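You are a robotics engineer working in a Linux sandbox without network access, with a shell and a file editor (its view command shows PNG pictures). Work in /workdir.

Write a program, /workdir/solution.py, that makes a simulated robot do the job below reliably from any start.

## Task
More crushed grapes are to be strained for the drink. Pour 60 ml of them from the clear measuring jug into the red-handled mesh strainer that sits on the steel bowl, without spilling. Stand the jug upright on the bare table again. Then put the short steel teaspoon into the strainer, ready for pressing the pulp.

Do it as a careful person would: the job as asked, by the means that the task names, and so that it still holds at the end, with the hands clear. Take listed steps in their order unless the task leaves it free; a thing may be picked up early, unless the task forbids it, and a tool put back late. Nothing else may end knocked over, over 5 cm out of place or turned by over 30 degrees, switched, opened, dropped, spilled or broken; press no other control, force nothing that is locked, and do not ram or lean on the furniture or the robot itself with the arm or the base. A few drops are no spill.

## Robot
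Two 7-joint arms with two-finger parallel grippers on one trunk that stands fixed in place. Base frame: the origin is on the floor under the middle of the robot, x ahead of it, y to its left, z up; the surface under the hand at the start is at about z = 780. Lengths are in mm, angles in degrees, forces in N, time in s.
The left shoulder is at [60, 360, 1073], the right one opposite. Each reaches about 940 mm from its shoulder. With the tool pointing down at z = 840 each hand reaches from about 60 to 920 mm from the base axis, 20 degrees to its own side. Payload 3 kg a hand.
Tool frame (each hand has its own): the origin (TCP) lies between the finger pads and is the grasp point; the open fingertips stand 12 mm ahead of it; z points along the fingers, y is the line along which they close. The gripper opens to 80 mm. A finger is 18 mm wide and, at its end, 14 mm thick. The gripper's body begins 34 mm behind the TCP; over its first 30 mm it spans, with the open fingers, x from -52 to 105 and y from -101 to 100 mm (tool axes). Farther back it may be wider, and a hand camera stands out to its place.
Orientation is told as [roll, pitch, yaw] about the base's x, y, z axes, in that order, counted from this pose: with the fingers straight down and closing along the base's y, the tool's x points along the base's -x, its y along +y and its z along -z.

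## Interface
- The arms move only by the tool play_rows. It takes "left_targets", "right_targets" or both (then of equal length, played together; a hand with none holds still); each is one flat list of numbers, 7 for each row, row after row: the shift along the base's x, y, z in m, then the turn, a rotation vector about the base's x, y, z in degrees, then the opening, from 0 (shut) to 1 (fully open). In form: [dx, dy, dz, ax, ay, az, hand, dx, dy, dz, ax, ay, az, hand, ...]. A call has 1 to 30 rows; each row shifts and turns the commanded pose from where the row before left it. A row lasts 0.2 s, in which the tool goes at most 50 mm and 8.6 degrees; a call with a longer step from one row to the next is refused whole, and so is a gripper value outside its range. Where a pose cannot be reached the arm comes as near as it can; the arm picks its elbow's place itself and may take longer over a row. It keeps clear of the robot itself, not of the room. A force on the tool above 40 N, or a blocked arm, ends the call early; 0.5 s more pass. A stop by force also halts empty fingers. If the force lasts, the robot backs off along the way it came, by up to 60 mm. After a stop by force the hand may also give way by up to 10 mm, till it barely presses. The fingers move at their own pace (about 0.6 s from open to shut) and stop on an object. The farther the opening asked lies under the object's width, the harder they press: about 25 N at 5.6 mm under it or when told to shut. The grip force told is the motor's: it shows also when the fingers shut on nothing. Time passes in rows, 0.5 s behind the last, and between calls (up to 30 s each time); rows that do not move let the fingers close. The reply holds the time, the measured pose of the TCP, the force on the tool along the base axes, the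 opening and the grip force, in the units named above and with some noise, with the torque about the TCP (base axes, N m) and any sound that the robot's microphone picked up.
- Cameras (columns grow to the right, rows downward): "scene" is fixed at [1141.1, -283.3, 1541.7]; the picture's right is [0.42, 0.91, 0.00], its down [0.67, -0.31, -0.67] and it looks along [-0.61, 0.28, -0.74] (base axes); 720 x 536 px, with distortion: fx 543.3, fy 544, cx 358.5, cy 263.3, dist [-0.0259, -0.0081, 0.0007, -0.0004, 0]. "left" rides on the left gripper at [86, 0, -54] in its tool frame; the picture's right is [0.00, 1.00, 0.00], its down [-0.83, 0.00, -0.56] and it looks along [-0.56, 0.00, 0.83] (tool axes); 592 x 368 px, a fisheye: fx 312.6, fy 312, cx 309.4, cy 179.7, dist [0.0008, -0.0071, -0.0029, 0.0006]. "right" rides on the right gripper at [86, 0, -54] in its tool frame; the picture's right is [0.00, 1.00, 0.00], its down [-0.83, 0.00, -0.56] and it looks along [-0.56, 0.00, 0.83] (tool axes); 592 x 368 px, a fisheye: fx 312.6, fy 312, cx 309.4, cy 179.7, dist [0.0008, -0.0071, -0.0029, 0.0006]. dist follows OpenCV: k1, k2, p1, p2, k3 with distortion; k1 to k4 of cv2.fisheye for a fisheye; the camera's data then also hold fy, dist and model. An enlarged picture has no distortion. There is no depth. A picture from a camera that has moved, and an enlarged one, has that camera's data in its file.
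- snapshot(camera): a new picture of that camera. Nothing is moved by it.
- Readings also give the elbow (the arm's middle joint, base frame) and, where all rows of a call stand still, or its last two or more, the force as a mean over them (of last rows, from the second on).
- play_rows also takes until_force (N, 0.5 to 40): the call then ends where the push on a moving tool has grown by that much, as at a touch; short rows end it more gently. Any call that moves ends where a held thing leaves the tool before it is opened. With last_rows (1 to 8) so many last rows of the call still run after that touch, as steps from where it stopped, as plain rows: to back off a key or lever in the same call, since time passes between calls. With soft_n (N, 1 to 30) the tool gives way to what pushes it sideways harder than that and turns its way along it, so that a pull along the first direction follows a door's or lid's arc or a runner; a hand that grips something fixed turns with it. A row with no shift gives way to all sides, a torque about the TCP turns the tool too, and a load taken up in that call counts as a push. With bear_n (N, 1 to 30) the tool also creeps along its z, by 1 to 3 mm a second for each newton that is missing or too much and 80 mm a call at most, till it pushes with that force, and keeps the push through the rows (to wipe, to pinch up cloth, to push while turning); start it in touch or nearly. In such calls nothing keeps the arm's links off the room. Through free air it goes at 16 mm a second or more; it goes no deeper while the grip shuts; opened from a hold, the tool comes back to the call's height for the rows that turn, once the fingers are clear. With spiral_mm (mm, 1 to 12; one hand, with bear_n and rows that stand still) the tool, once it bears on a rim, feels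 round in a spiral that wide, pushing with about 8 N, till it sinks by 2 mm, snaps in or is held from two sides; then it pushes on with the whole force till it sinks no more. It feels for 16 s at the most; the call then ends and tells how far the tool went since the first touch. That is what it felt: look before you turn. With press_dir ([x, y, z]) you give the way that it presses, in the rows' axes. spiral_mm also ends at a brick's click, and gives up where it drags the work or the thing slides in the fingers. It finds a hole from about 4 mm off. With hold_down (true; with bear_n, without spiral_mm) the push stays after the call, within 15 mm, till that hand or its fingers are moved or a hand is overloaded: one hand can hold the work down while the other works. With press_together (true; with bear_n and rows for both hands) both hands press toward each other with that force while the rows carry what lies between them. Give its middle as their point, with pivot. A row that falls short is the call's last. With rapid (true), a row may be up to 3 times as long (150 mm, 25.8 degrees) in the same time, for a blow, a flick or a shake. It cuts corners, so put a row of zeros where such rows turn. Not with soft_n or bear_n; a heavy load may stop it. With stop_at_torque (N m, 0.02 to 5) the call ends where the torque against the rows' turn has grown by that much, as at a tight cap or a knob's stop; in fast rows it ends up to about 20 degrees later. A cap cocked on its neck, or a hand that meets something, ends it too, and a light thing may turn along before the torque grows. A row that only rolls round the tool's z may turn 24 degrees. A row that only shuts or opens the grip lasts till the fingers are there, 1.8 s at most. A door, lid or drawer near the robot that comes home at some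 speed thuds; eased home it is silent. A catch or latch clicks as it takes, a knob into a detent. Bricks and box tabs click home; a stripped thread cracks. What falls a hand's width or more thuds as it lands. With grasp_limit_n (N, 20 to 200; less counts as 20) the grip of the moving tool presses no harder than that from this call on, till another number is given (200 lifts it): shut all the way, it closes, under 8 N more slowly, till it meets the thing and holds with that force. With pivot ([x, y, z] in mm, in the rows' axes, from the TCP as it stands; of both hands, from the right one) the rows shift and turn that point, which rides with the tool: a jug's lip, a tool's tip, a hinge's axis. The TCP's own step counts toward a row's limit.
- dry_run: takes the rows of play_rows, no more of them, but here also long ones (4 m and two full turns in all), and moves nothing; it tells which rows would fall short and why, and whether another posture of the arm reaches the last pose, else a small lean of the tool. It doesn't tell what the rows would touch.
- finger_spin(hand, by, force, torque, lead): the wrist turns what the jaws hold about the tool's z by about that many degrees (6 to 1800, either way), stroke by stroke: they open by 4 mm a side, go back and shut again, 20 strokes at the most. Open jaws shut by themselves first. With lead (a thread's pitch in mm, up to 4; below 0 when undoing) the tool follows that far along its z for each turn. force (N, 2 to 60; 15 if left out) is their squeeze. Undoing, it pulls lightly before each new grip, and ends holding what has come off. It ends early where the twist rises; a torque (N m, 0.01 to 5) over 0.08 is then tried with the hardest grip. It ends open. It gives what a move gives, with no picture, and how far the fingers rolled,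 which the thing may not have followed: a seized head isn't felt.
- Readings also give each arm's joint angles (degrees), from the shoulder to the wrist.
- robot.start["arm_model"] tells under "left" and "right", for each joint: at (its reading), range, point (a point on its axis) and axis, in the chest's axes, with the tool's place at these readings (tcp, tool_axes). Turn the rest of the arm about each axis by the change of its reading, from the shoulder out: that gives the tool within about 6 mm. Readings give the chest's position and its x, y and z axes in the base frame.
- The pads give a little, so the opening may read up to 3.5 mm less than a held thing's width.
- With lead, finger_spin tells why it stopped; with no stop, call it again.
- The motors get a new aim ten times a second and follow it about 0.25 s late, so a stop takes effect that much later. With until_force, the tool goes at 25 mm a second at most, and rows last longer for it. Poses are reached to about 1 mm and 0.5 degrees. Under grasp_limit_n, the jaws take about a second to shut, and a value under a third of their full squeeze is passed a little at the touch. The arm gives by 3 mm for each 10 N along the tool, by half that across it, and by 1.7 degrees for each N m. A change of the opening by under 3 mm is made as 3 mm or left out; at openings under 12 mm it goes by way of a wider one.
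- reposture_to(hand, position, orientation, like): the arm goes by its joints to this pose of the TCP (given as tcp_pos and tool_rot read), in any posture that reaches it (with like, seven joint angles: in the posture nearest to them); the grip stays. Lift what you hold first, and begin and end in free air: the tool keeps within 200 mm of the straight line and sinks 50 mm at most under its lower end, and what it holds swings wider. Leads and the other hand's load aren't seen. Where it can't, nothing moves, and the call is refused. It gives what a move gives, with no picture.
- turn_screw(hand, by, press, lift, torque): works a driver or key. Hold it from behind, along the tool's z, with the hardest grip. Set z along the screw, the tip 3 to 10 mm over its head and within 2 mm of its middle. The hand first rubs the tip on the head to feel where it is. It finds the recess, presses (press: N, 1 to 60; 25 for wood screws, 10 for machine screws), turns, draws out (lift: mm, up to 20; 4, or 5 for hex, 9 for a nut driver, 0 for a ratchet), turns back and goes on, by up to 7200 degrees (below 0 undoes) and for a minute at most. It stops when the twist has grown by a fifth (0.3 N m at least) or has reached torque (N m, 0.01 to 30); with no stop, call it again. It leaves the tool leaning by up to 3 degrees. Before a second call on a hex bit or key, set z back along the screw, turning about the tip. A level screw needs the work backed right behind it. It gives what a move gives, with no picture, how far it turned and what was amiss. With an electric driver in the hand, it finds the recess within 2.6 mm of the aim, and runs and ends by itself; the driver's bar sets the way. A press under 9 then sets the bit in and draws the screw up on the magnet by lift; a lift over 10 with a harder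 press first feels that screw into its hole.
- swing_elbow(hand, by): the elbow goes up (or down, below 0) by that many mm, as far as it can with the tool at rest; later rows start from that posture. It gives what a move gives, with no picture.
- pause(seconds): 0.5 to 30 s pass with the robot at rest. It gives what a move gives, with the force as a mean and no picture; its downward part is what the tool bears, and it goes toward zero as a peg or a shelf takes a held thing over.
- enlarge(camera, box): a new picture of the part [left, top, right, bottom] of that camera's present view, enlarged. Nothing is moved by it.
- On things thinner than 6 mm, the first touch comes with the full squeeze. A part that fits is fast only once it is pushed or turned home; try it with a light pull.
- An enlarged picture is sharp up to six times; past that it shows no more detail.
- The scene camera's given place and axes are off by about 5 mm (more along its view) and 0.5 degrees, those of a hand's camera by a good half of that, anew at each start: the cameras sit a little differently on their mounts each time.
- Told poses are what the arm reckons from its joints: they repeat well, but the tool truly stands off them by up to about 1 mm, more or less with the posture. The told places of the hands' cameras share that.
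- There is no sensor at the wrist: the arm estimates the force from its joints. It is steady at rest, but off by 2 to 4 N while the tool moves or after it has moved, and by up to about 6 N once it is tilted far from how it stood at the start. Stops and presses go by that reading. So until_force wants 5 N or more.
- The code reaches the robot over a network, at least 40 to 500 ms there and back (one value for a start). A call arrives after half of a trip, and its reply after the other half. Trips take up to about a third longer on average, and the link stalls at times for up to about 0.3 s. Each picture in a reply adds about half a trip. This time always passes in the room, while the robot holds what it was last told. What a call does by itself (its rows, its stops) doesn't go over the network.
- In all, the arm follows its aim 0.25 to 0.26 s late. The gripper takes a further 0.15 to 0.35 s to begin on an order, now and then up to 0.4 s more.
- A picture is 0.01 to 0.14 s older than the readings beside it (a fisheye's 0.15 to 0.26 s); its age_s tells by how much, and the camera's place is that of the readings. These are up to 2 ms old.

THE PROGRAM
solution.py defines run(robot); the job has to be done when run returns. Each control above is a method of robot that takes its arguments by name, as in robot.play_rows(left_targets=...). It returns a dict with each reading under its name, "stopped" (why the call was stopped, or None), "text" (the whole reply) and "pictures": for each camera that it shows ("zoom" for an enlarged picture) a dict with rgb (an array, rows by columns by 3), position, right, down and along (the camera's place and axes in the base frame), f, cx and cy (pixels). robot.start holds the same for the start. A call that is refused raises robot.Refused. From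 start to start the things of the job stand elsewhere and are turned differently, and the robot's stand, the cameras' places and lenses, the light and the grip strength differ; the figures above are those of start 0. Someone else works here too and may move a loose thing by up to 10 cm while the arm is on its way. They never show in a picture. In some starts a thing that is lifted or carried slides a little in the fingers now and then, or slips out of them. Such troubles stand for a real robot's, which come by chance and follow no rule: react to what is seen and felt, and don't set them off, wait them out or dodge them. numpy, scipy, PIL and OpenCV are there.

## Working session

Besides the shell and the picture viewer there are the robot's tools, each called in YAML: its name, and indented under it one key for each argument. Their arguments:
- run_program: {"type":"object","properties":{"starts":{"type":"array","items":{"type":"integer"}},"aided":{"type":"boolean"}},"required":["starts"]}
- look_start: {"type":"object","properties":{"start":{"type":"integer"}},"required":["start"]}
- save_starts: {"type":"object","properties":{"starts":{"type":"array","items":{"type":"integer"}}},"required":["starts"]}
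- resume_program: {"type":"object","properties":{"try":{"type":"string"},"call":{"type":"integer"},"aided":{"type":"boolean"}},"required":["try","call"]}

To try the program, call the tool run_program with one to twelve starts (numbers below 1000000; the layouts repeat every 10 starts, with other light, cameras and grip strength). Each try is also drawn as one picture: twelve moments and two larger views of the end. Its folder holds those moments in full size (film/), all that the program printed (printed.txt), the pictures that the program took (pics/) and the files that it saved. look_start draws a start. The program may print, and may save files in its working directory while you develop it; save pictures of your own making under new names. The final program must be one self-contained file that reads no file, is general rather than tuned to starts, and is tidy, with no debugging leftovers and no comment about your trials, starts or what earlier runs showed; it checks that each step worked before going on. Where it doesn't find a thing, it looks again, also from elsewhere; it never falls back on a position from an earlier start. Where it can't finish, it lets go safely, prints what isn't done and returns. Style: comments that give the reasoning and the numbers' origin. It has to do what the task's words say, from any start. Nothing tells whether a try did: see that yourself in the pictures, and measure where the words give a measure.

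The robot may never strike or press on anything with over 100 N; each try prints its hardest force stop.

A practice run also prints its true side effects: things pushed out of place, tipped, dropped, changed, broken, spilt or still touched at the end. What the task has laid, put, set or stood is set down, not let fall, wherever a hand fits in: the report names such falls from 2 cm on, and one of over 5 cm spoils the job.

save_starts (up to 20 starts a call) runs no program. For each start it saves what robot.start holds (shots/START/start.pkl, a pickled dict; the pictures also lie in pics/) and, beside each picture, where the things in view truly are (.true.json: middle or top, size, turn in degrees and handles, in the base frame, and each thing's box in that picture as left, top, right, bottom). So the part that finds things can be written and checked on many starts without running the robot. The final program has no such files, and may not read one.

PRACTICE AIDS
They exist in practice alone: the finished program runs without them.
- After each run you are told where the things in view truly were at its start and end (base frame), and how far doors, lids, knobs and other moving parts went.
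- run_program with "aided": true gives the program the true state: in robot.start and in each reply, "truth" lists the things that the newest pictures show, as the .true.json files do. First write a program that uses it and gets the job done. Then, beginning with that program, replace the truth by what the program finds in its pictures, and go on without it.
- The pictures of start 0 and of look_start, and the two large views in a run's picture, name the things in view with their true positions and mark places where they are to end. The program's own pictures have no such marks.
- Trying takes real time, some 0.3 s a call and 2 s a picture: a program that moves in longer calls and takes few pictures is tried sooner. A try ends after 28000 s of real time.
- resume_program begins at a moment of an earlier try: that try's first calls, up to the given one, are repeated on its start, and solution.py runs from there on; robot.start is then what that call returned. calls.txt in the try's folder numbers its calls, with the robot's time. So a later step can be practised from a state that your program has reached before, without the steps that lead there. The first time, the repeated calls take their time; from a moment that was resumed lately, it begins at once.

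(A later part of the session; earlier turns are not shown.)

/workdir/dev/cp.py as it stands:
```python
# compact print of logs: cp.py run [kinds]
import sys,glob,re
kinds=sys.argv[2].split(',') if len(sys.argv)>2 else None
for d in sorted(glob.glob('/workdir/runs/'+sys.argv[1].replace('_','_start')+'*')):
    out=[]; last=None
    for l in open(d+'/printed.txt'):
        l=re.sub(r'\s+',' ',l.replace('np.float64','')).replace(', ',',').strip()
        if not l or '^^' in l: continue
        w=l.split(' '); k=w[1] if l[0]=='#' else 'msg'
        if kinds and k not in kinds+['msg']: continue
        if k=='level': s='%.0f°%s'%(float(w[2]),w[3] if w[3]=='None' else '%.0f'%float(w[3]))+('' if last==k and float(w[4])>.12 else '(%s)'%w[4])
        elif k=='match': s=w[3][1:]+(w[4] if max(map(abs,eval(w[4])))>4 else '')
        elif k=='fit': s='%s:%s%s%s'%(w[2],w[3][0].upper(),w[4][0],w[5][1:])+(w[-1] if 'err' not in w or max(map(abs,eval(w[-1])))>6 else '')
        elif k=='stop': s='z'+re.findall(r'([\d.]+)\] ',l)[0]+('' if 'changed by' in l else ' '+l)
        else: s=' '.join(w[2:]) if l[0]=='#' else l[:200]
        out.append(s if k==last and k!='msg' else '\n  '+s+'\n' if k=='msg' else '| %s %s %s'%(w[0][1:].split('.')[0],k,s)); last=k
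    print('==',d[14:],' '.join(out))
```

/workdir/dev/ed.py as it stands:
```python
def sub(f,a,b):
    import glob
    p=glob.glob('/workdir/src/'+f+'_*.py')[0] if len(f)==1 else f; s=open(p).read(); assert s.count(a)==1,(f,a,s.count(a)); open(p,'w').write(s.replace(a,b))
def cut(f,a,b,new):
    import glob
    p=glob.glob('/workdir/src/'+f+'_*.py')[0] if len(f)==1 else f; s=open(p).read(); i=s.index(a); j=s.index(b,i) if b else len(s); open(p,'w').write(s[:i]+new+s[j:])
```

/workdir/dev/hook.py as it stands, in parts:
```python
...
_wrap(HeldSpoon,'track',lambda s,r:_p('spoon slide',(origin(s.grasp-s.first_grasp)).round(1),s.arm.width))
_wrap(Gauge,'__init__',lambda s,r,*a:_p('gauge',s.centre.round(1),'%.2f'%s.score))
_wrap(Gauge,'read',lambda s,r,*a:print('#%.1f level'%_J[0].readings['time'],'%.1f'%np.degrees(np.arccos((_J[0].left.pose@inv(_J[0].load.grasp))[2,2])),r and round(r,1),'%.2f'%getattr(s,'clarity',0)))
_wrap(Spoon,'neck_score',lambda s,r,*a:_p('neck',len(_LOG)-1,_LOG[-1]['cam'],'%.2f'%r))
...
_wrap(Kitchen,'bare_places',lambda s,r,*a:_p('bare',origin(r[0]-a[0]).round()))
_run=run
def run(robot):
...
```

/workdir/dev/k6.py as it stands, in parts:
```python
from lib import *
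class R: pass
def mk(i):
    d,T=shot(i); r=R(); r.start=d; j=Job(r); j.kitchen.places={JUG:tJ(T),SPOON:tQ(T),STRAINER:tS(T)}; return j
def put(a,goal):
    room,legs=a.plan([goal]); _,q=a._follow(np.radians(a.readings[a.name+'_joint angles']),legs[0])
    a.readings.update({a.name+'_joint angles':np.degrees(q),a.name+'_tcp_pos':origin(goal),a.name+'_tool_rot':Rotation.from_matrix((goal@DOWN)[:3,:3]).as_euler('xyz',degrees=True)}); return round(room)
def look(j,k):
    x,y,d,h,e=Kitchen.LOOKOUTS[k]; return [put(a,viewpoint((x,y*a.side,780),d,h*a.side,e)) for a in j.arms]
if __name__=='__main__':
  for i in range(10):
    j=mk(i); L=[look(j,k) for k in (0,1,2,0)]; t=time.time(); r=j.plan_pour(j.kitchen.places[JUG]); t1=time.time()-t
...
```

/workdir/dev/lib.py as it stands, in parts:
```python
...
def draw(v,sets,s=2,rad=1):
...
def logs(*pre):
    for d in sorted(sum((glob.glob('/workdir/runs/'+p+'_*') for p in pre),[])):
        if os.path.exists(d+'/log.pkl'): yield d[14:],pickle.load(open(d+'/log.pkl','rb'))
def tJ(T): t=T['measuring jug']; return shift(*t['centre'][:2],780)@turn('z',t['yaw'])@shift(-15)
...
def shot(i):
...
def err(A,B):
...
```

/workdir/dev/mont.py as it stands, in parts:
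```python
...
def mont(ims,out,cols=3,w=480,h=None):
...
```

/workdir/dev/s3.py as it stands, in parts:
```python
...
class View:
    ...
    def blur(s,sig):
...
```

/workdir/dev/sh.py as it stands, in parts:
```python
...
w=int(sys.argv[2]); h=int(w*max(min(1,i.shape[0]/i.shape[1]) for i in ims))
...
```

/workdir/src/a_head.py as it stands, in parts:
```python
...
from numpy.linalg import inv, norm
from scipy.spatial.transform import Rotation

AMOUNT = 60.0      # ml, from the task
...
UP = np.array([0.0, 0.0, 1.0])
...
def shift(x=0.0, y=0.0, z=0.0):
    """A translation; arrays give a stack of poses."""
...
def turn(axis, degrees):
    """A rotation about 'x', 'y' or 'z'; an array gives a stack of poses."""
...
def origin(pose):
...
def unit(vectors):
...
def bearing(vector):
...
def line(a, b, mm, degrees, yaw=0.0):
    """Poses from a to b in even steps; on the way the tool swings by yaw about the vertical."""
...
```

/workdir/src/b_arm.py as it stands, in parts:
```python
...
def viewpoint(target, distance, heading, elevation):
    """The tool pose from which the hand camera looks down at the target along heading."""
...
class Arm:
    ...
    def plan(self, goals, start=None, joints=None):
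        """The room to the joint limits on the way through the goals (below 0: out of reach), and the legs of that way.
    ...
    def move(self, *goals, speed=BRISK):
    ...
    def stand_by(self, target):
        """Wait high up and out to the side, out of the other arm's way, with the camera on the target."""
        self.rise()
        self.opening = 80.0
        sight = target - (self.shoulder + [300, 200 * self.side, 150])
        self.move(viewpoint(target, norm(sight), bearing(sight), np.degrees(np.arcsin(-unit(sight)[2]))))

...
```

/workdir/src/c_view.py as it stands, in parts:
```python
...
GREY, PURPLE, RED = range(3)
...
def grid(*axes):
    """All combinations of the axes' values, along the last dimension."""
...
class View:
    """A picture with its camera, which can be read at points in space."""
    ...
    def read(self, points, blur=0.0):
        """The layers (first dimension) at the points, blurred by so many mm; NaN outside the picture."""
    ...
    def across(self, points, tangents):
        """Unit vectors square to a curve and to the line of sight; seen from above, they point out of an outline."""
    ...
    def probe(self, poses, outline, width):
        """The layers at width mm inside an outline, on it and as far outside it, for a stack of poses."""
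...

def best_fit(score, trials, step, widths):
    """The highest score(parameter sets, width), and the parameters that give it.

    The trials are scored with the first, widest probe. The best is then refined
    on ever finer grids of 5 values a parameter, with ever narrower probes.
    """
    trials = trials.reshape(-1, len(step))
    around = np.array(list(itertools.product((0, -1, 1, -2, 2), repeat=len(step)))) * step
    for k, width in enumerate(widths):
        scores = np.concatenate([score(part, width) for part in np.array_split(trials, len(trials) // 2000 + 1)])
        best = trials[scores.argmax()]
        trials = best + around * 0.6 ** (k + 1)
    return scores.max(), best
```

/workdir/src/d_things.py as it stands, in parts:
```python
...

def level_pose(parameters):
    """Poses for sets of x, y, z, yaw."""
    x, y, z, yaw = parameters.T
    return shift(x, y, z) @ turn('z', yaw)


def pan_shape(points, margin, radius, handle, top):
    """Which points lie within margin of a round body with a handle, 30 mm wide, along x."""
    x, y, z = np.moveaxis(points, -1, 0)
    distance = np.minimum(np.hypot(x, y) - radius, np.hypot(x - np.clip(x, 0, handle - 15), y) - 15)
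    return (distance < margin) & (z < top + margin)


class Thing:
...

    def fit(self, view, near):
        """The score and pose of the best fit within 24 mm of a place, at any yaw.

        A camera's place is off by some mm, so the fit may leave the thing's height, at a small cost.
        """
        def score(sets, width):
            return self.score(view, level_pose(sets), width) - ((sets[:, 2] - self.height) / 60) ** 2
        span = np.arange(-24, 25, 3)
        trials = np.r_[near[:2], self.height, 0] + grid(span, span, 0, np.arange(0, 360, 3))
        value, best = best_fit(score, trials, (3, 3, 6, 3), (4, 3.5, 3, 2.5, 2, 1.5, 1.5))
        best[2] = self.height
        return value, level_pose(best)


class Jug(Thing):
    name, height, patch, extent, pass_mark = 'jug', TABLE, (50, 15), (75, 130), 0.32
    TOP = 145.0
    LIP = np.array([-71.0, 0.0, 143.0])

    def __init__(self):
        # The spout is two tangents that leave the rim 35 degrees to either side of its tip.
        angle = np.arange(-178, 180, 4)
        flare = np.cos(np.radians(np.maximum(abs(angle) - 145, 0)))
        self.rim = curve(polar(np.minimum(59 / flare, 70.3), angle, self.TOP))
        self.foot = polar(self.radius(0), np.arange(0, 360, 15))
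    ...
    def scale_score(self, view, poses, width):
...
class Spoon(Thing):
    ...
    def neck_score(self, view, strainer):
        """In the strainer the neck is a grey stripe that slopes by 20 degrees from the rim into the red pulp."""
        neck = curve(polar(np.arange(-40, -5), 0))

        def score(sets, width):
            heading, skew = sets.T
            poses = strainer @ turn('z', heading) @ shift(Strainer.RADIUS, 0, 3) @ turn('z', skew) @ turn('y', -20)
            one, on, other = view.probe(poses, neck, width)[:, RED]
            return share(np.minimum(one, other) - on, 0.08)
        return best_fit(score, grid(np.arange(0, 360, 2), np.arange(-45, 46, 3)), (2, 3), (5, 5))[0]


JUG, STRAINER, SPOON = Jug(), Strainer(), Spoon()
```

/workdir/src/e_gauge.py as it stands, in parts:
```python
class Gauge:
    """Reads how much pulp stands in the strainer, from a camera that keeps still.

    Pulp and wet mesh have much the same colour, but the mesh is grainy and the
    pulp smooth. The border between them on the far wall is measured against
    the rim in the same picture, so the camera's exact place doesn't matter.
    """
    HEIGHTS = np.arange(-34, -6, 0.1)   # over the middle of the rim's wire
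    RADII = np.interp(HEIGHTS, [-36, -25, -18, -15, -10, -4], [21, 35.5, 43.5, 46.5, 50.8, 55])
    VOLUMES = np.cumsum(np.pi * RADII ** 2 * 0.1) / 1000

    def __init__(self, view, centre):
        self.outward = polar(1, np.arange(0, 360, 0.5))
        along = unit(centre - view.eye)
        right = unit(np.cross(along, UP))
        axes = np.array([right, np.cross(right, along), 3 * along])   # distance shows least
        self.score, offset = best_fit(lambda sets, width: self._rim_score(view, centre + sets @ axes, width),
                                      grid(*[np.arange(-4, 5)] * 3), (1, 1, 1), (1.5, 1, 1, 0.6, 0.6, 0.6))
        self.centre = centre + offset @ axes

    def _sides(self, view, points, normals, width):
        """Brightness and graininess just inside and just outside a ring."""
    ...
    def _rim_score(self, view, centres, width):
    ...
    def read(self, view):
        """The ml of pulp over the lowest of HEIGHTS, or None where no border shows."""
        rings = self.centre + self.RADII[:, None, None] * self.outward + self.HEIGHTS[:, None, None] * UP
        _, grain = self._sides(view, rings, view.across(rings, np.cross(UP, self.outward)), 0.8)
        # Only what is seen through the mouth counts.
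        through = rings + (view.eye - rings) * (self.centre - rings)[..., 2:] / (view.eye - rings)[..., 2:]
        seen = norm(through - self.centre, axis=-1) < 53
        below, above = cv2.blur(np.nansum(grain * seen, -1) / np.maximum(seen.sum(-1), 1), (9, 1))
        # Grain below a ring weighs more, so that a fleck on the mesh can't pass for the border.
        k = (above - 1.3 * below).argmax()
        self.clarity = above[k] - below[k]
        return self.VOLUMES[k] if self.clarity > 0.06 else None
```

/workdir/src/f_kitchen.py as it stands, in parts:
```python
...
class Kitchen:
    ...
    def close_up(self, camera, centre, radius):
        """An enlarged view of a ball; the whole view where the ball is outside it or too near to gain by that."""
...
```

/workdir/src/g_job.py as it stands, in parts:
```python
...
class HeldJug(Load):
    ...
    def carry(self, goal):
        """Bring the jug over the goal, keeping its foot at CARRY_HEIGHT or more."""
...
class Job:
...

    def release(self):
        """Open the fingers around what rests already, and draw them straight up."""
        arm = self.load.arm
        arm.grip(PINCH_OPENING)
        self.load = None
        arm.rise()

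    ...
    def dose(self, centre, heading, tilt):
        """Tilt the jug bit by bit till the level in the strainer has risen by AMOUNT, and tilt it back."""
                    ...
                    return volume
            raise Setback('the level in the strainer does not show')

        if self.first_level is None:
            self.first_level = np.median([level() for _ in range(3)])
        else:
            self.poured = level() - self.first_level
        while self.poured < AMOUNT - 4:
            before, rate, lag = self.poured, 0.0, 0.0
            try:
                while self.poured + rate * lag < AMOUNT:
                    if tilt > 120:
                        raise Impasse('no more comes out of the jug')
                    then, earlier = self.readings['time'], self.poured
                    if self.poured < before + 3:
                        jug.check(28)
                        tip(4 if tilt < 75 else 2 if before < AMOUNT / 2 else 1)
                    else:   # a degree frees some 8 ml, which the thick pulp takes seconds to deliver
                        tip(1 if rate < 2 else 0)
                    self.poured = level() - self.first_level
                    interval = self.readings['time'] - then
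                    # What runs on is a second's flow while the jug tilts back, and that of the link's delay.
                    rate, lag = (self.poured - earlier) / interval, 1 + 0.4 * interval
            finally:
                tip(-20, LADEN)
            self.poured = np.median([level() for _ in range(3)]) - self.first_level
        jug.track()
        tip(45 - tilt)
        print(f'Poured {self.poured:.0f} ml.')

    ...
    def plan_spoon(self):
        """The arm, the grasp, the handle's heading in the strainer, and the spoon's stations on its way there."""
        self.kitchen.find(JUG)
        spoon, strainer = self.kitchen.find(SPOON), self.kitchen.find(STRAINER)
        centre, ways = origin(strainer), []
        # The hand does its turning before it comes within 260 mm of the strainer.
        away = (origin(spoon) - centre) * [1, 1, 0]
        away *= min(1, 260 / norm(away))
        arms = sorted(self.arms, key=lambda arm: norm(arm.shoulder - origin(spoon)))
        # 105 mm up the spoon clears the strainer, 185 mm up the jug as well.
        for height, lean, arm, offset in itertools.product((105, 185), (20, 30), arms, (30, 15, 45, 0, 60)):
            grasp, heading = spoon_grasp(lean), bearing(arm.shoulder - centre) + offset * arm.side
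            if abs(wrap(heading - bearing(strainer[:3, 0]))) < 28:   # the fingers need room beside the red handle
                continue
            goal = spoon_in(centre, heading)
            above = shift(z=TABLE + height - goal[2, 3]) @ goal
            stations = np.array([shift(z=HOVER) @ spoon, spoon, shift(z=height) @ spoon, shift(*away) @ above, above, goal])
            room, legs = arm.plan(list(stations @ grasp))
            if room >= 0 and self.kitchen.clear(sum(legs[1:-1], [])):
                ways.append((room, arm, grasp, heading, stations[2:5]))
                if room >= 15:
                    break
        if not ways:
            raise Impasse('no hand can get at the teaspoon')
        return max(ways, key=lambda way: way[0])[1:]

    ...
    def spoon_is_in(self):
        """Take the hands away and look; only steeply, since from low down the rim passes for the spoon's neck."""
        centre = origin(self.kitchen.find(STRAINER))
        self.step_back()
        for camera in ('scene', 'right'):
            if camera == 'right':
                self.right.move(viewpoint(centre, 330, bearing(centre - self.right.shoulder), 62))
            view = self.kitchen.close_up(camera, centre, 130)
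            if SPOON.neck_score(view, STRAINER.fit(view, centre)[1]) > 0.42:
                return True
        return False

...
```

View /workdir/pics/m.png

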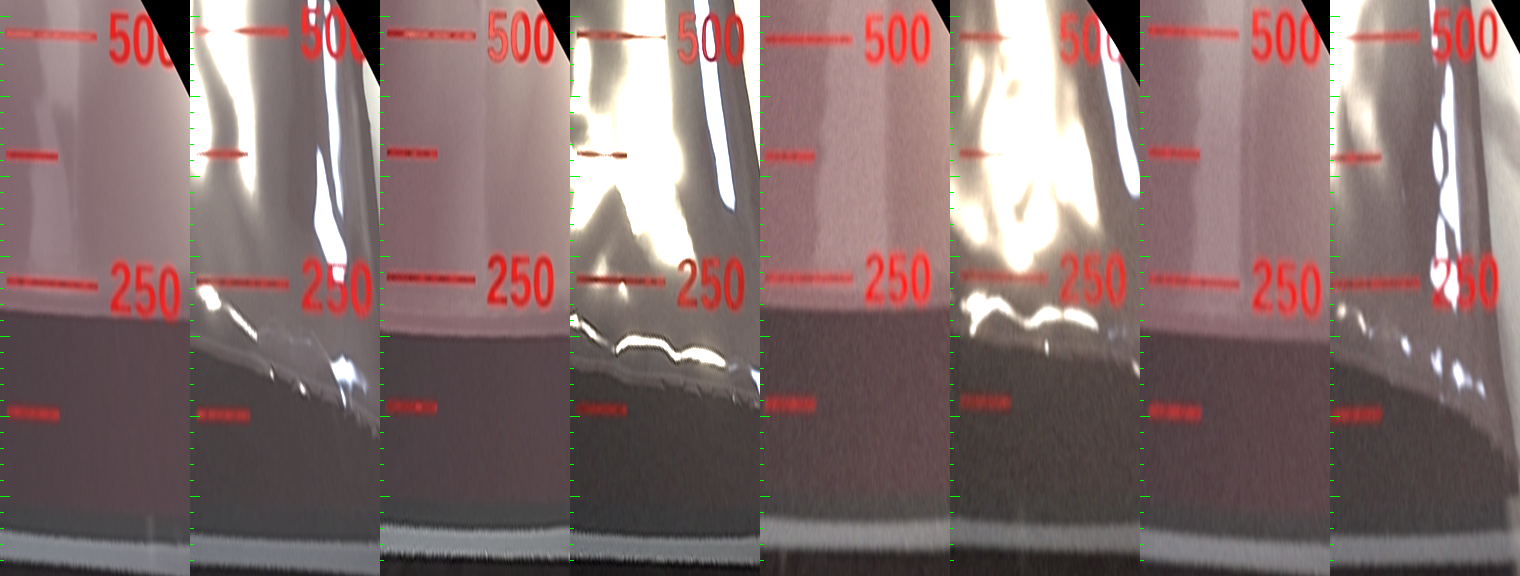

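```bash
cd /workdir/dev && cat > r7.py <<'E'
from lib import *
im=cv2.imread('/workdir/pics/m.png')[...,::-1].astype(float); X=[]
for k,g in zip((0,2,4,6),(348,320,346,325)):
    p=im[:,190*k+14:190*k+48].mean(1); r=p[:,0]-p[:,1]
    def cen(a,b): w=np.maximum(r[a:b]-np.median(r[a:b])-10,0); return a+(w*np.arange(b-a)).sum()/w.sum()
    t250,t125=cen(265,300),cen(390,430); d=-np.diff(p.mean(1)); j=295+d[295:350].argmax(); w=np.maximum(d[j-4:j+5],0); lv=j-4+.5+(w*np.arange(9)).sum()/w.sum()
    X.append((250-125*(lv-t250)/(t125-t250),g))
print(np.round(X,1),np.polyfit(*np.transpose(X),1))
for name,L in logs('019'):
    o=[]
    for i,e in enumerate(L):
        if 'fit' in e and e['fit'][0]=='strainer' and e['fit'][2][0]>.5 and e['cam']!='scene':
            v=View(e['pic']); G=Gauge(v,origin(e['fit'][2][1])); r=G.read(v); o.append('%d t%.0f %s(%.2f)'%(i,e['time'],r and round(r,1),G.clarity))
    print(name,o)
E
python r7.py; python sh.py 4 400 019_118:84,85r,89,90 019_124:21,27 019_126:26,90
```

```text
[[221.7 348. ]
 [196.1 320. ]
 [220.5 346. ]
 [201.  325. ]] [  1.08515038 107.09374698]
019_start118 ['3 t4 18.7(0.19)', '31 t149 24.2(0.09)', '33 t166 24.5(0.08)', '85 t315 61.7(0.09)', '89 t354 88.1(0.08)']
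019_start124 ['3 t4 18.7(0.23)', '37 t149 24.2(0.11)', '39 t163 24.9(0.11)']
019_start126 ['3 t4 15.6(0.08)', '31 t167 25.7(0.17)', '33 t185 20.8(0.11)', '86 t318 90.2(0.28)']
019_start129 ['3 t4 19.3(0.10)', '25 t103 24.9(0.16)', '27 t119 19.0(0.14)']
```

View /workdir/pics/m.png

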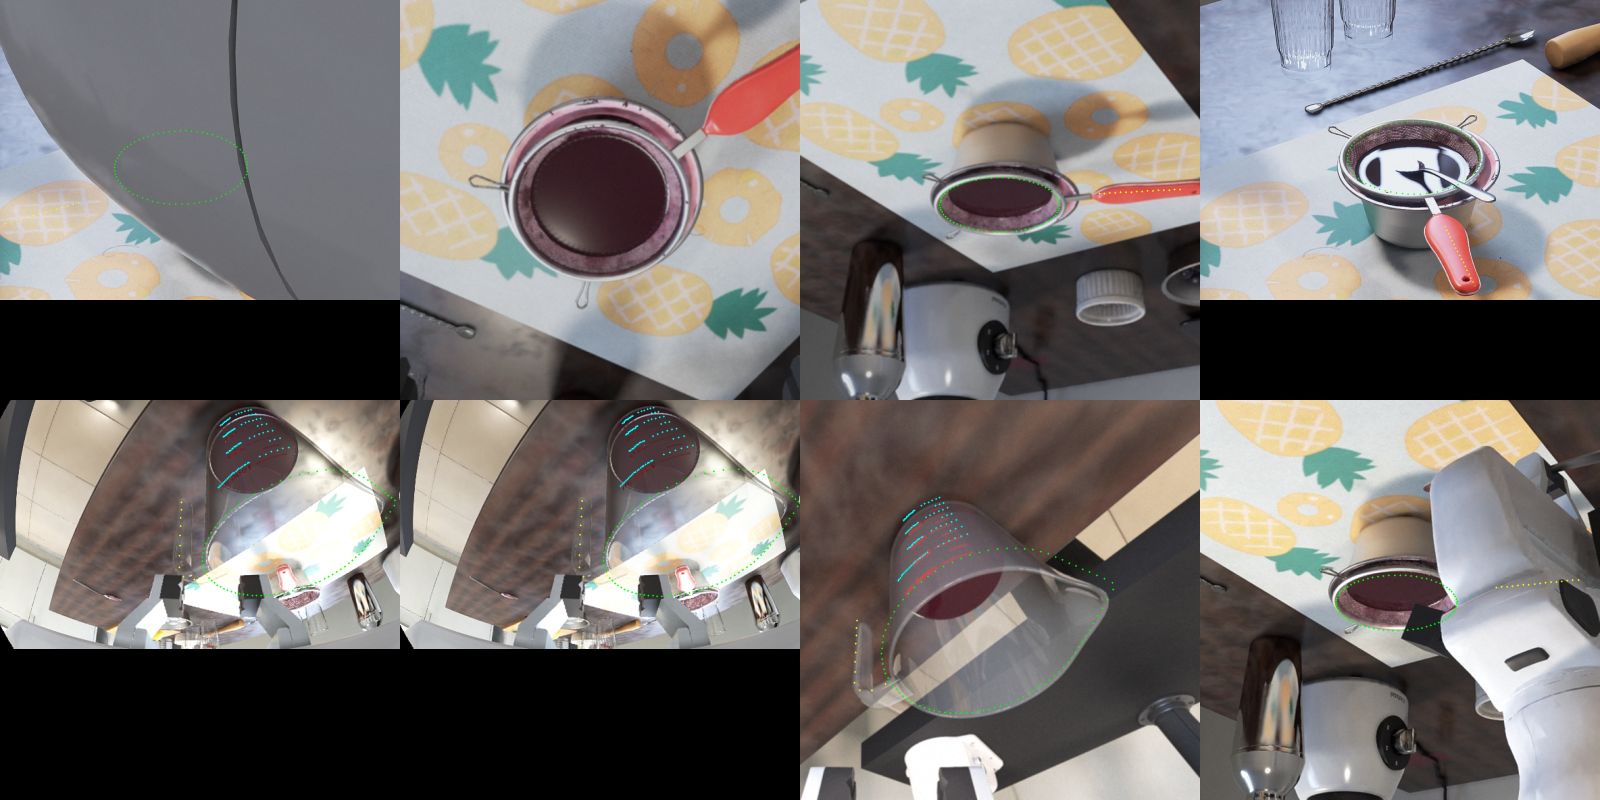

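```bash
cd /workdir/dev && cat > r8.py <<'E'
from lib import *
def prof(self,view,w=.8):
    rings = self.centre + self.RADII[:, None, None] * self.outward + self.HEIGHTS[:, None, None] * UP
    grey, grain = self._sides(view, rings, view.across(rings, np.cross(UP, self.outward)), w)
    through = rings + (view.eye - rings) * (self.centre - rings)[..., 2:] / (view.eye - rings)[..., 2:]
    seen = norm(through - self.centre, axis=-1) < 53
    f=lambda g:cv2.blur(np.nansum(g * seen, -1) / np.maximum(seen.sum(-1), 1), (9, 1))
    return f(grain),f(grey),rings,seen
def panel(G,v):
    r=G.read(v); (b,a),(gb,ga),rings,seen=prof(G,v); k=abs(G.VOLUMES-(r or 0)).argmin()
    im=draw(v,[rings[k][seen[k]][::25]],1)[::-1,::-1][110:440].copy(); pl=np.full((200,im.shape[1],3),255,np.uint8)
    for y,c in ((b,(0,0,255)),(a,(255,0,0)),(ga-gb,(0,150,0))): cv2.polylines(pl,[np.c_[np.arange(len(y))*2,190-y*230].astype(np.int32)],False,c)
    cv2.line(pl,(2*k,0),(2*k,200),(0,0,0)); cv2.putText(pl,'%.1f %.2f'%(r or -1,G.clarity),(5,20),0,.7,(0,0,0),2)
    return np.vstack([im,pl])
if __name__=='__main__':
  ims=[]
  for name,L in logs('019'):
    e=[e for e in L if e['tag']=='pour.dose.close_up'][-1]; G=Gauge(View(e['pic']),origin(e['fit'][2][1])); V=[View(e['pic']) for e in L if 'level' in e['tag']]
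    ims+=[panel(G,V[k]) for k in {'118':(0,-1),'126':(4,),'124':(0,),'129':(0,13)}[name[-3:]]]
  mont(ims,'/workdir/pics/m.png',3,560,500)
E
python r8.py; python - <<'E'
from lib import *
for i in range(20): print(i,np.round(shot(i)[0]['pictures']['scene']['position']).astype(int),end=' ')
E
```

```text
0 [1141 -283 1542] 1 [1360   -6 1487] 2 [1124  188 1623] 3 [1130  -10 1630] 4 [1184   25 1606] 5 [1143 -513 1844] 6 [1133 -345 1907] 7 [1296 -446 1851] 8 [1006  501 1679] 9 [ 883  587 1681] 10 [ 827  602 1452] 11 [1201  505 1567] 12 [1069 -207 1684] 13 [1166 -488 1815] 14 [1254   83 1517] 15 [1110 -552 1840] 16 [ 169 -601 1419] 17 [1035  322 1728] 18 [1027  639 1554] 19 [ 878  712 1566] 
```

View /workdir/pics/m.png

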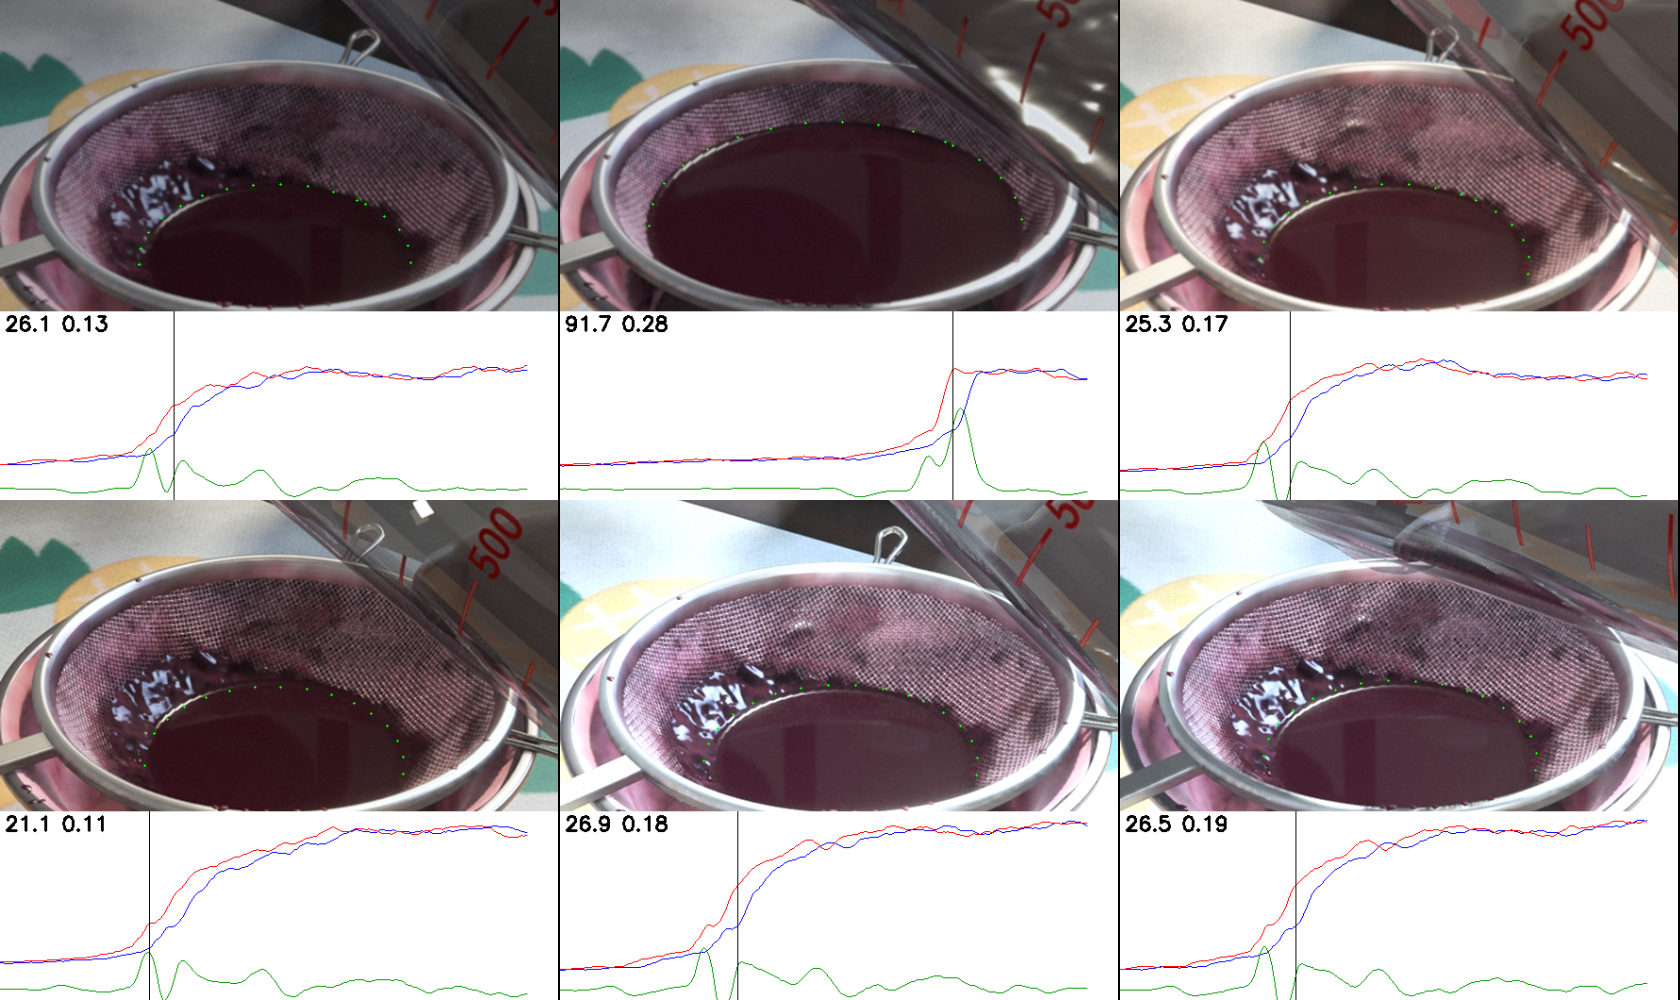

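```bash
cd /workdir/dev && cat > r9.py <<'E'
from r8 import *
D=[]
for name,L in logs('013','014','016','019'):
    E=[e for e in L if ('level' in e['tag'] or e['tag'].startswith('pool')) and e['kind']=='zoom' and e['cam']=='right']
    if not E: continue
    T={}
    for e in L[:L.index(E[0]) if 0 else 25]: T.update(e['truth'])
    for e in E[:1]: T.update(e['truth'])
    v=View(E[0]['pic']); G=Gauge(v,origin(STRAINER.fit(v,origin(tS(T)))[1]))
    D.append((name,{w:[prof(G,View(e['pic']),w)[0] for e in E[:5]+E[-2:]] for w in (.8,1.2,1.6)}))
W={'118':75,'124':74,'126':71,'129':72}
for w in (.8,1.2,1.6):
  for bl in (1,13):
    I=[];R=[];C=[]
    for name,P in D:
        r=[]
        for p in P[w]:
            b,a=cv2.blur(p,(bl,1)); k=(a-1.3*b).argmax(); r.append(Gauge.VOLUMES[k]); C.append(a[k]-b[k])
        I.append(r[:5])
        if name[-3:] in W: R.append(W[name[-3:]]/1.08/(np.mean(r[5:])-np.mean(r[:5])))
    print(w,bl,np.mean(I,1).round(1),'range %.1f %.1f'%(np.min(I),np.max(I)),'clar %.2f'%min(C),np.round(R,3))
E
python r9.py
```

```text
0.8 1 [24.7 26.1 26.1 26.  25.3 26.6 24.4 25.3 25.7 25.3 26.5 26.3] range 24.2 32.0 clar 0.13 [1.07  1.086 1.069 1.079]
0.8 13 [24.  25.1 25.2 25.6 24.2 25.4 23.8 24.2 24.2 24.4 26.7 26.5] range 23.4 31.6 clar 0.11 [1.057 1.07  1.071 1.089]
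1.2 1 [23.5 25.2 24.6 25.6 24.2 25.6 23.2 24.1 24.4 24.1 27.6 27.5] range 23.0 31.2 clar 0.17 [1.097 1.089 1.114 1.101]
1.2 13 [24.  25.3 25.2 25.7 24.5 25.6 23.8 24.3 24.4 24.4 26.5 26.5] range 23.4 31.6 clar 0.16 [1.073 1.082 1.075 1.09 ]
1.6 1 [22.9 24.3 23.9 25.6 23.4 24.7 22.5 23.1 23.5 24.3 25.  25.1] range 22.3 30.3 clar 0.21 [1.119 1.125 1.092 1.096]
1.6 13 [23.6 25.3 25.1 25.9 24.4 25.3 23.8 24.3 24.2 24.5 26.1 26.2] range 23.0 31.6 clar 0.20 [1.107 1.108 1.073 1.091]
```

```bash
cd /workdir/dev && python - <<'E'
from ed import *
sub('e',"    VOLUMES = np.cumsum(np.pi * RADII ** 2 * 0.1) / 1000\n","    # The factor calibrates that shape against weighed pulp, at 1.08 g a ml.\n    VOLUMES = 1.09 * np.cumsum(np.pi * RADII ** 2 * 0.1) / 1000\n")
sub('e',"self.score, offset = best_fit(lambda sets, width: self._rim_score(view, centre + sets @ axes, width),\n                                      grid","_, offset = best_fit(lambda sets, width: self._rim_score(view, centre + sets @ axes, width),\n                             grid")
sub('e',"self.outward)), 0.8)","self.outward)), 1.4)")
cut('e',"        below, above = cv2.blur",None,'''        grain = np.nansum(grain * seen, -1) / np.maximum(seen.sum(-1), 1)
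        below, above = gaussian_filter1d(grain, 4.5)   # merges the border with the meniscus, 1 mm from it
        # Grain below a ring weighs more, so that a fleck on the mesh can't pass for the border.
        k = (above - 1.3 * below).argmax()
        return self.VOLUMES[k] if above[k] - below[k] > 0.07 else None

''')
sub('a',"from scipy.spatial","from scipy.ndimage import gaussian_filter1d\nfrom scipy.spatial")
sub('hook.py',",'%.2f'%s.score))","))")
sub('hook.py',"'%.2f'%getattr(s,'clarity',0)","'%.2f'%_CL[-1]")
sub('hook.py',"_run=run","_CL=[]; _gf=gaussian_filter1d\ndef gaussian_filter1d(g,s):\n    b,a=r=_gf(g,s); _CL.append((a-b)[(a-1.3*b).argmax()]); return r\n_run=run")
sub('cp.py',"('' if last==k and float(w[4])>.12 else '(%s)'%w[4])","('' if float(w[4])>.17 else '(%s)'%w[4])")
cut('c',"def best_fit(",None,'''def best_fit(score, trials, step, widths, rivals=1):
    """The highest score(parameter sets, width), and the parameters that give it.

    The trials are scored with the first, widest probe. The best few that lie well apart (the rivals)
    are then refined on ever finer grids of 5 values a parameter, with ever narrower probes.
    """
    def scores(sets, width):
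        return np.concatenate([score(part, width) for part in np.array_split(sets, len(sets) // 2000 + 1)])

    trials = trials.reshape(-1, len(step))
    coarse, fits = scores(trials, widths[0]), []
    around = np.array(list(itertools.product((0, -1, 1, -2, 2), repeat=len(step)))) * step
    for _ in range(rivals):
        best = trials[coarse.argmax()]
        coarse[(abs(trials - best) / step).max(1) < 3.5] = -np.inf
        for k, width in enumerate(widths[1:], 1):
            sets = best + around * 0.6 ** k
            fine = scores(sets, width)
            best = sets[fine.argmax()]
        fits.append((fine.max(), best))
    return max(fits, key=lambda fit: fit[0])

''')
cut('d',"    def fit(self, view, near):","class Jug",'''    def fit(self, view, near):
        """The score and pose of the best fit within 24 mm of a place, at any yaw.

        A camera's place is off by some mm, so the fit may leave the thing's height along the line of sight,
        at a small cost.
        """
        sight = unit(near + self.extent[0] * UP - view.eye)

        def poses(sets):
            x, y, farther, yaw = sets.T
            return shift(x, y, self.height) @ shift(*np.multiply.outer(sight, farther)) @ turn('z', yaw)

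        def score(sets, width):
            return self.score(view, poses(sets), width) - (sets[:, 2] * sight[2] / 60) ** 2

        span = np.arange(-24, 25, 3)
        trials = grid(near[0] + span, near[1] + span, 0, np.arange(0, 360, 3))
        value, best = best_fit(score, trials, (3, 3, 8, 3), (4, 3.5, 3, 2.5, 2, 1.5, 1.5), rivals=5)
        pose = poses(best)
        pose[2, 3] = self.height
        return value, pose


''')
cut('d',"def level_pose","def pan_shape","")
E
time (python t1.py J 'jug hover' 014 016_start107 017 019 & python t1.py Q 'survey spoon|spoon hover' 014 016 017 019 > /tmp/s.txt; python t1.py S x 016 017 019 >> /tmp/s.txt; wait; cat /tmp/s.txt)
```

```text
014_start1 13l 0.80 2/-0 | 14l 0.68 2/-1
014_start16 13l 0.88 4/-2 | 14l 0.70 5/-1
014_start2 13l 0.77 4/0 | 14l 0.62 3/0
014_start3 13l 0.83 4/1 | 14l 0.65 4/-0
014_start5 13l 0.88 4/-2 | 14l 0.68 4/-1
014_start8 13l 0.81 4/1 | 14l 0.74 4/1
017_start118 6l 0.72 2/1 | 9l 0.59 5/1 | 10l 0.40 5/-1 | 12l 0.90 5/1 | 13l 0.72 5/-2
017_start124 4l 0.54 3/-0 | 5r 0.61 5/1 | 7l 0.55 7/-0
017_start126 4l 0.67 5/0 | 6l 0.94 3/2 | 7l 0.85 3/2
017_start129 4l 0.58 0/1 | 6l 0.87 1/2 | 7l 0.70 2/-1
019_start118 6l 0.72 2/0 | 9l 0.61 5/1 | 10l 0.39 5/-1 | 12l 0.88 5/1 | 13l 0.72 4/-2 | 26l 0.88 5/-2 | 27l 0.70 5/-2
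019_start124 4l 0.53 3/0 | 6l 0.57 7/-0 | 7l 0.40 3/2 | 20l 0.47 7/-2 | 21l 0.30 1/2 | 25l 0.52 3/-0 | 26l 0.51 8/-3
019_start126 4l 0.67 5/0 | 6l 0.94 3/2 | 7l 0.84 3/2 | 12l 0.94 3/1 | 13l 0.85 4/1 | 26l 0.92 3/-0 | 27l 0.80 3/1
019_start129 4l 0.57 0/1 | 6l 0.87 1/1 | 7l 0.70 2/-0 | 20l 0.87 1/1 | 21l 0.71 2/-2 | 79l 0.71 1/0
014_start1 6l 0.78 6/0 | 7r 0.73 9/0 | 8s 0.82 10/0 | 46l 0.77 2/-0 | 47l 0.78 1/-0
014_start16 6l 0.54 5/2 | 7r 0.70 12/-1 | 8s 0.62 11/-1 | 47l 0.76 2/-0 | 48l 0.81 2/-0
014_start2 6l 0.82 10/0 | 7r 0.69 5/1 | 8s 0.82 11/-1 | 46r 0.78 3/-1 | 47r 0.64 5/0
014_start3 6l 0.60 2/1 | 7r 0.73 4/0 | 8s 0.78 12/-0 | 48r 0.71 3/-0 | 49r 0.83 4/-0
014_start5 6l 0.79 1/-1 | 7r 0.60 3/-0 | 8s 0.80 4/-0 | 43r 0.78 2/-0 | 44r 0.81 1/-0
014_start8 6l 0.67 5/0 | 7r 0.81 8/-0 | 8s 0.75 4/-0 | 56l 0.61 1/0 | 57l 0.71 0/0
016_start107 5r 0.53 3/-1 | 6l 0.67 2/-1 | 63r 0.66 0/-1 | 64r 0.77 0/-1
016_start108 8l 0.68 4/-0
017_start118 7l 0.64 5/4 | 8r 0.77 7/0
017_start124 6r 0.64 7/1
017_start126 5r 0.71 9/-1
017_start129 5r 0.64 3/0
019_start118 7l 0.64 5/4 | 8r 0.77 7/0 | 86l 0.63 5/-0 | 87l 0.59 1/0
019_start124 5r 0.65 8/0
019_start126 5r 0.71 9/-0 | 87l 0.77 3/-0 | 88l 0.82 2/-0
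019_start129 5r 0.62 1/-0
016_start107 3l 0.72 5/4 | 11r 0.81 7/-4 | 13r 0.85 4/-2 | 14r 0.43 3/-153 | 66l 0.84 5/4 | 67r 0.81 3/-1
016_start108 3l 0.67 8/4
017_start118 3l 0.55 4/4 | 4r 0.29 7/129 | 5s 0.53 13/4
017_start124 3l 0.60 17/4
017_start126 3l 0.75 10/4
017_start129 3l 0.53 10/5
019_start118 3l 0.55 4/4 | 4r 0.29 7/129 | 5s 0.53 13/4 | 31r 0.80 3/-3 | 33r 0.84 1/-2 | 34r 0.34 1/-155 | 84s 0.05 32/-76
019_start124 3l 0.60 16/4 | 37r 0.80 7/-3 | 39r 0.76 2/-1 | 40r 0.42 2/-158 | 95s 0.81 3/1
019_start126 3l 0.75 10/4 | 31r 0.83 6/-2 | 33r 0.83 2/-1 | 34r 0.47 2/-152 | 85s 0.51 1/2 | 86r 0.67 2/0 | 90r 0.22 7/83
019_start129 3l 0.54 10/4 | 25r 0.81 3/-4 | 27r 0.82 2/-2 | 28r 0.44 1/-158 | 80s 0.80 13/4
real	1m54.787s
user	3m27.955s
sys	0m13.167s
```

```bash
cd /workdir/dev && cat > r10.py <<'E'
from lib import *
ims=[]
for name,L in logs('019'):
    for i in {'124':(7,21),'118':(10,),'129':(7,)}.get(name[-3:],()):
        e=L[i]; v=View(e['pic']); s,P=JUG.fit(v,e['fit'][1])
        sp=np.arange(-12,13,2.); 
        s,b=best_fit(lambda S,w:JUG.score(v,shift(*S[:,:3].T)@P@turn('z',S[:,3]),w),grid(sp,sp,sp*1.5,sp/2),(2,2,3,1),(3,2,1.5,1.5)); P=shift(*b[:3])@P@turn('z',b[3])
        one,on,other=v.probe(P[None],JUG.rim,1.5); r=2*on-one-other; t=np.tanh((r[GREY]-r[RED])/.15)[0]
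        print(name,i,'%.2f'%s,b.round(1),'scale',JUG.scale_score(v,P[None],1.5),'rim',np.nan_to_num(t).reshape(-1,6).mean(1).round(1))
        if len(ims)<4: ims+=[v.picture['rgb'][:,220:],draw(v,[carry(P,c[0]) for c in (JUG.rim,JUG.scale)],2)[:,440:]]
mont(ims[2:],'/workdir/pics/m.png',2,600)
E
python r10.py
```

```text
019_start118 10 0.39 [ 0.   0.   5.3 -0.1] scale [0.26314223] rim [ 0.2  0.2  0.3 -0.   0.2  0.9  1.   1.   1.   1.   0.9  0.2  0.1  0.1 -0. ]
019_start124 7 0.50 [ 3.2 -3.2 -7.8 -2.9] scale [0.700887] rim [ 0.8  0.8  0.3  0.4  0.6  0.7  0.1  0.1 -0.1  0.1  0.3  0.   0.1  0.1  0.5]
019_start124 21 0.49 [ 6.8 -3.6 -7.2 -2. ] scale [0.667636] rim [ 0.3  0.5  0.3  0.7  0.9  1.   0.4  0.  -0.1  0.1  0.5  0.   0.   0.1  0.1]
019_start129 7 0.69 [-0.1 -1.2 -0.1  1.9] scale [0.92007655] rim [0.2 1.  0.7 0.7 0.9 1.  0.2 0.3 0.  0.  0.2 0.2 0.2 0.1 0. ]
```

View /workdir/pics/m.png

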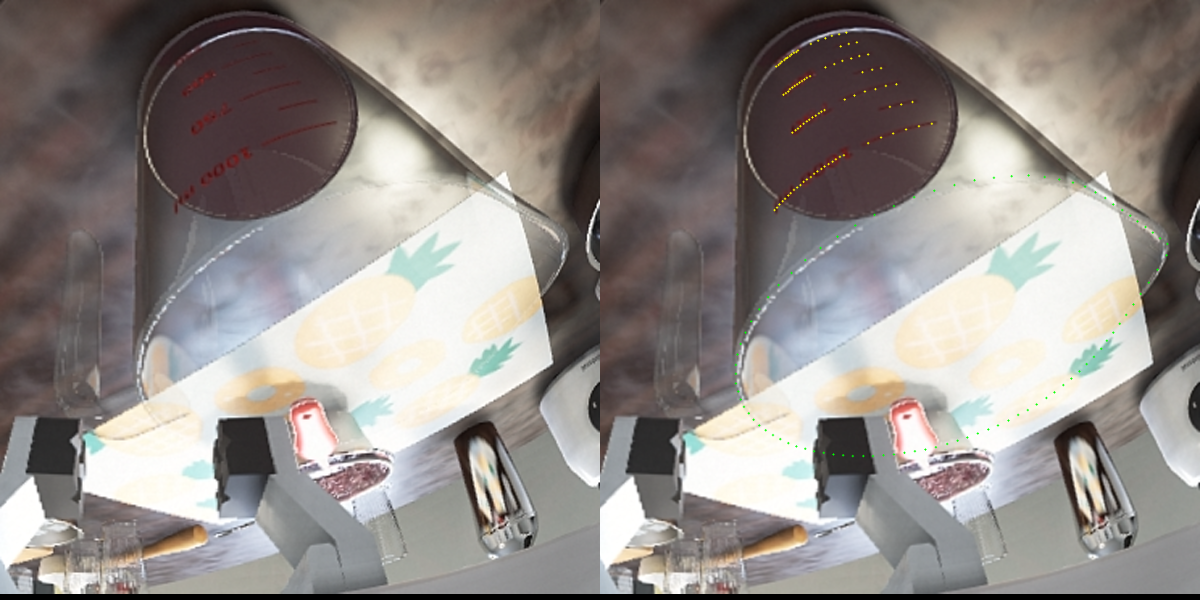

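```bash
cd /workdir/dev && python - <<'E'
from ed import *
sub('d',"        trials = grid(near[0] + span, near[1] + span, 0, np.arange(0, 360, 3))\n","        depths = (-10, 0, 10) if norm(middle - view.eye) < 200 else 0   # from afar they all look the same\n        trials = grid(near[0] + span, near[1] + span, depths, np.arange(0, 360, 3))\n")
sub('d',"        sight = unit(near + self.extent[0] * UP - view.eye)\n","        middle = near + self.extent[0] * UP\n        sight = unit(middle - view.eye)\n")
E
cat > k7.py <<'E'
from k6 import *
for d,el in ((330,62),(260,55),(240,58),(260,50),(220,52)):
    o=[]
    for i in (0,1,2,3,6):
        j=mk(i); c=origin(j.kitchen.places[STRAINER]); r=[]
        for a in j.arms:
            a.move=lambda g,a=a:put(a,g); a.stand_by(np.array([700,0,780])); V=viewpoint(c,d,bearing(c-a.shoulder),el); r.append(round(a.plan([V])[0]))
        o.append(r)
    print(d,el,o,V[2,3].round())
E
python k7.py; python t1.py J x 019_start124 019_start118 & python t1.py Q 'spoon hover' 014 019_start118; wait
```

```text
330 62 [[-1, -1], [-1, -1], [37, -1], [37, -1], [36, 36]] 1076.0
260 55 [[-1, -1], [37, -1], [36, 35], [36, -1], [35, 35]] 1008.0
240 58 [[-1, -1], [21, -1], [36, -1], [36, -1], [35, 35]] 994.0
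260 50 [[36, 36], [36, -1], [35, 35], [35, 35], [34, 33]] 1002.0
220 52 [[-1, -1], [36, -1], [35, 35], [35, -1], [34, 34]] 973.0
014_start1 46l 0.77 2/-0 | 47l 0.78 1/-0
014_start16 47l 0.76 2/-0 | 48l 0.81 2/-0
014_start2 46r 0.78 3/-1 | 47r 0.64 5/0
014_start3 48r 0.71 3/-0 | 49r 0.83 4/-0
014_start5 43r 0.78 2/-0 | 44r 0.81 1/-0
014_start8 56l 0.61 1/0 | 57l 0.71 0/0
```

```bash
cd /workdir/dev && sed -i "s#glob.glob('/workdir/runs/'+p+'_\*')#glob.glob('/workdir/runs/'+p+'*')#" lib.py && python - <<'E'
from ed import *
sub('b',"[300, 200 * self.side, 150]","[300, 130 * self.side, 150]")
cut('g',"        for camera in ('scene', 'right'):","            view = self.kitchen.close_up(camera, centre, 130)",'''        arm = self.nearer_first(centre)[0]
        for camera in ('scene', arm.name):
            if camera == arm.name:
                arm.move(viewpoint(centre, 300, bearing(centre - arm.shoulder), 50))
''')
sub('g',"        arms = sorted(self.arms, key=lambda arm: norm(arm.shoulder - origin(spoon)))\n","        arms = self.nearer_first(origin(spoon))\n")
sub('g',"    def release(self):",'''    def nearer_first(self, point):
        return sorted(self.arms, key=lambda arm: norm(arm.shoulder - point))

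    def release(self):''')
sub('d',"np.arange(-45, 46, 3)), (2, 3)","np.arange(-36, 37, 3)), (2, 3)")
cut('g',"            before, rate, lag = self.poured","                    if tilt > 120",'''            before, rate, coming = self.poured, 0.0, 0.0
            try:
                while self.poured + coming < AMOUNT:
''')
cut('g',"                    # What runs on is","            finally:",'''                    rate = (self.poured - earlier) / interval
                    # Still to come: the stream in the air, a second's flow while the jug tilts back,
                    # and half a look's, so that the stop is as often early as late.
                    coming = 2 + rate * (0.8 + interval / 2)
''')
E
sed -i 's/for d,el in .*/for d,el in ((300,50),):/' k7.py; python k7.py; python t1.py J x 019_start124 019_start118
```

```text
300 50 [[34, 34], [35, 21], [34, 33], [34, 33], [33, 33]] 1033.0
019_start118 6l 0.72 2/0 | 9l 0.61 5/1 | 10l 0.39 5/-1 | 12l 0.88 5/1 | 13l 0.72 4/-2 | 26l 0.88 5/-2 | 27l 0.70 5/-2
019_start124 4l 0.53 3/0 | 6l 0.57 7/-0 | 7l 0.37 4/-3 | 20l 0.47 7/-2 | 21l 0.30 1/2 | 25l 0.52 3/-0 | 26l 0.51 8/-3
```

```bash
cd /workdir/dev && cat > r11.py <<'E'
from lib import *
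name,L=next(logs('019_start124'))
for i in (7,21,27):
    e=L[i]; v=View(e['pic']); s0,P0=JUG.fit(v,e['fit'][1]); sp=np.arange(-12,13,2.)
    s,b=best_fit(lambda S,w:JUG.score(v,shift(*S[:,:3].T)@P0@turn('z',S[:,3]),w),grid(sp,sp,sp*1.5,sp/2),(2,2,3,1),(3,2,1.5,1.5)); P=shift(*b[:3])@P0@turn('z',b[3])
    print(i,s0,s,err(P,tJ(e['truth'])),err(P0,tJ(e['truth'])),[(w,JUG.score(v,P[None],w)[0].round(2),JUG.scale_score(v,P[None],w)[0].round(2)) for w in (4,3.5,3,2.5,2,1.5)], norm(origin(P)+75*UP-v.eye),unit(origin(P)+75*UP-v.eye))
E
python r11.py
```

```text
7 0.36681729745379543 0.50176543 [ 2.8  7.1 -7.9 -0.7] [ 3.9  1.6  0.  -2.8] [(4, 0.34, 0.57), (3.5, 0.37, 0.61), (3, 0.4, 0.65), (2.5, 0.45, 0.7), (2, 0.48, 0.7), (1.5, 0.5, 0.7)] 186.6417352516814 [ 0.63155271 -0.16437531 -0.75770834]
21 0.30192718138031016 0.48867387 [ 1.9  6.4 -7.2  0.1] [-0.1 -1.   0.   2.1] [(4, 0.33, 0.55), (3.5, 0.36, 0.59), (3, 0.39, 0.63), (2.5, 0.43, 0.67), (2, 0.45, 0.67), (1.5, 0.49, 0.67)] 188.3058883948726 [ 0.62306979 -0.19778104 -0.75674745]
27 0.32330343230605946 0.32077453 [ 0.   6.2 16.7  3.2] [ 0.2 -0.3  0.   0.5] [(4, 0.36, 0.42), (3.5, 0.35, 0.45), (3, 0.36, 0.48), (2.5, 0.35, 0.49), (2, 0.33, 0.49), (1.5, 0.32, 0.49)] 168.84255146496116 [ 0.695487   -0.19438778 -0.69174505]
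```

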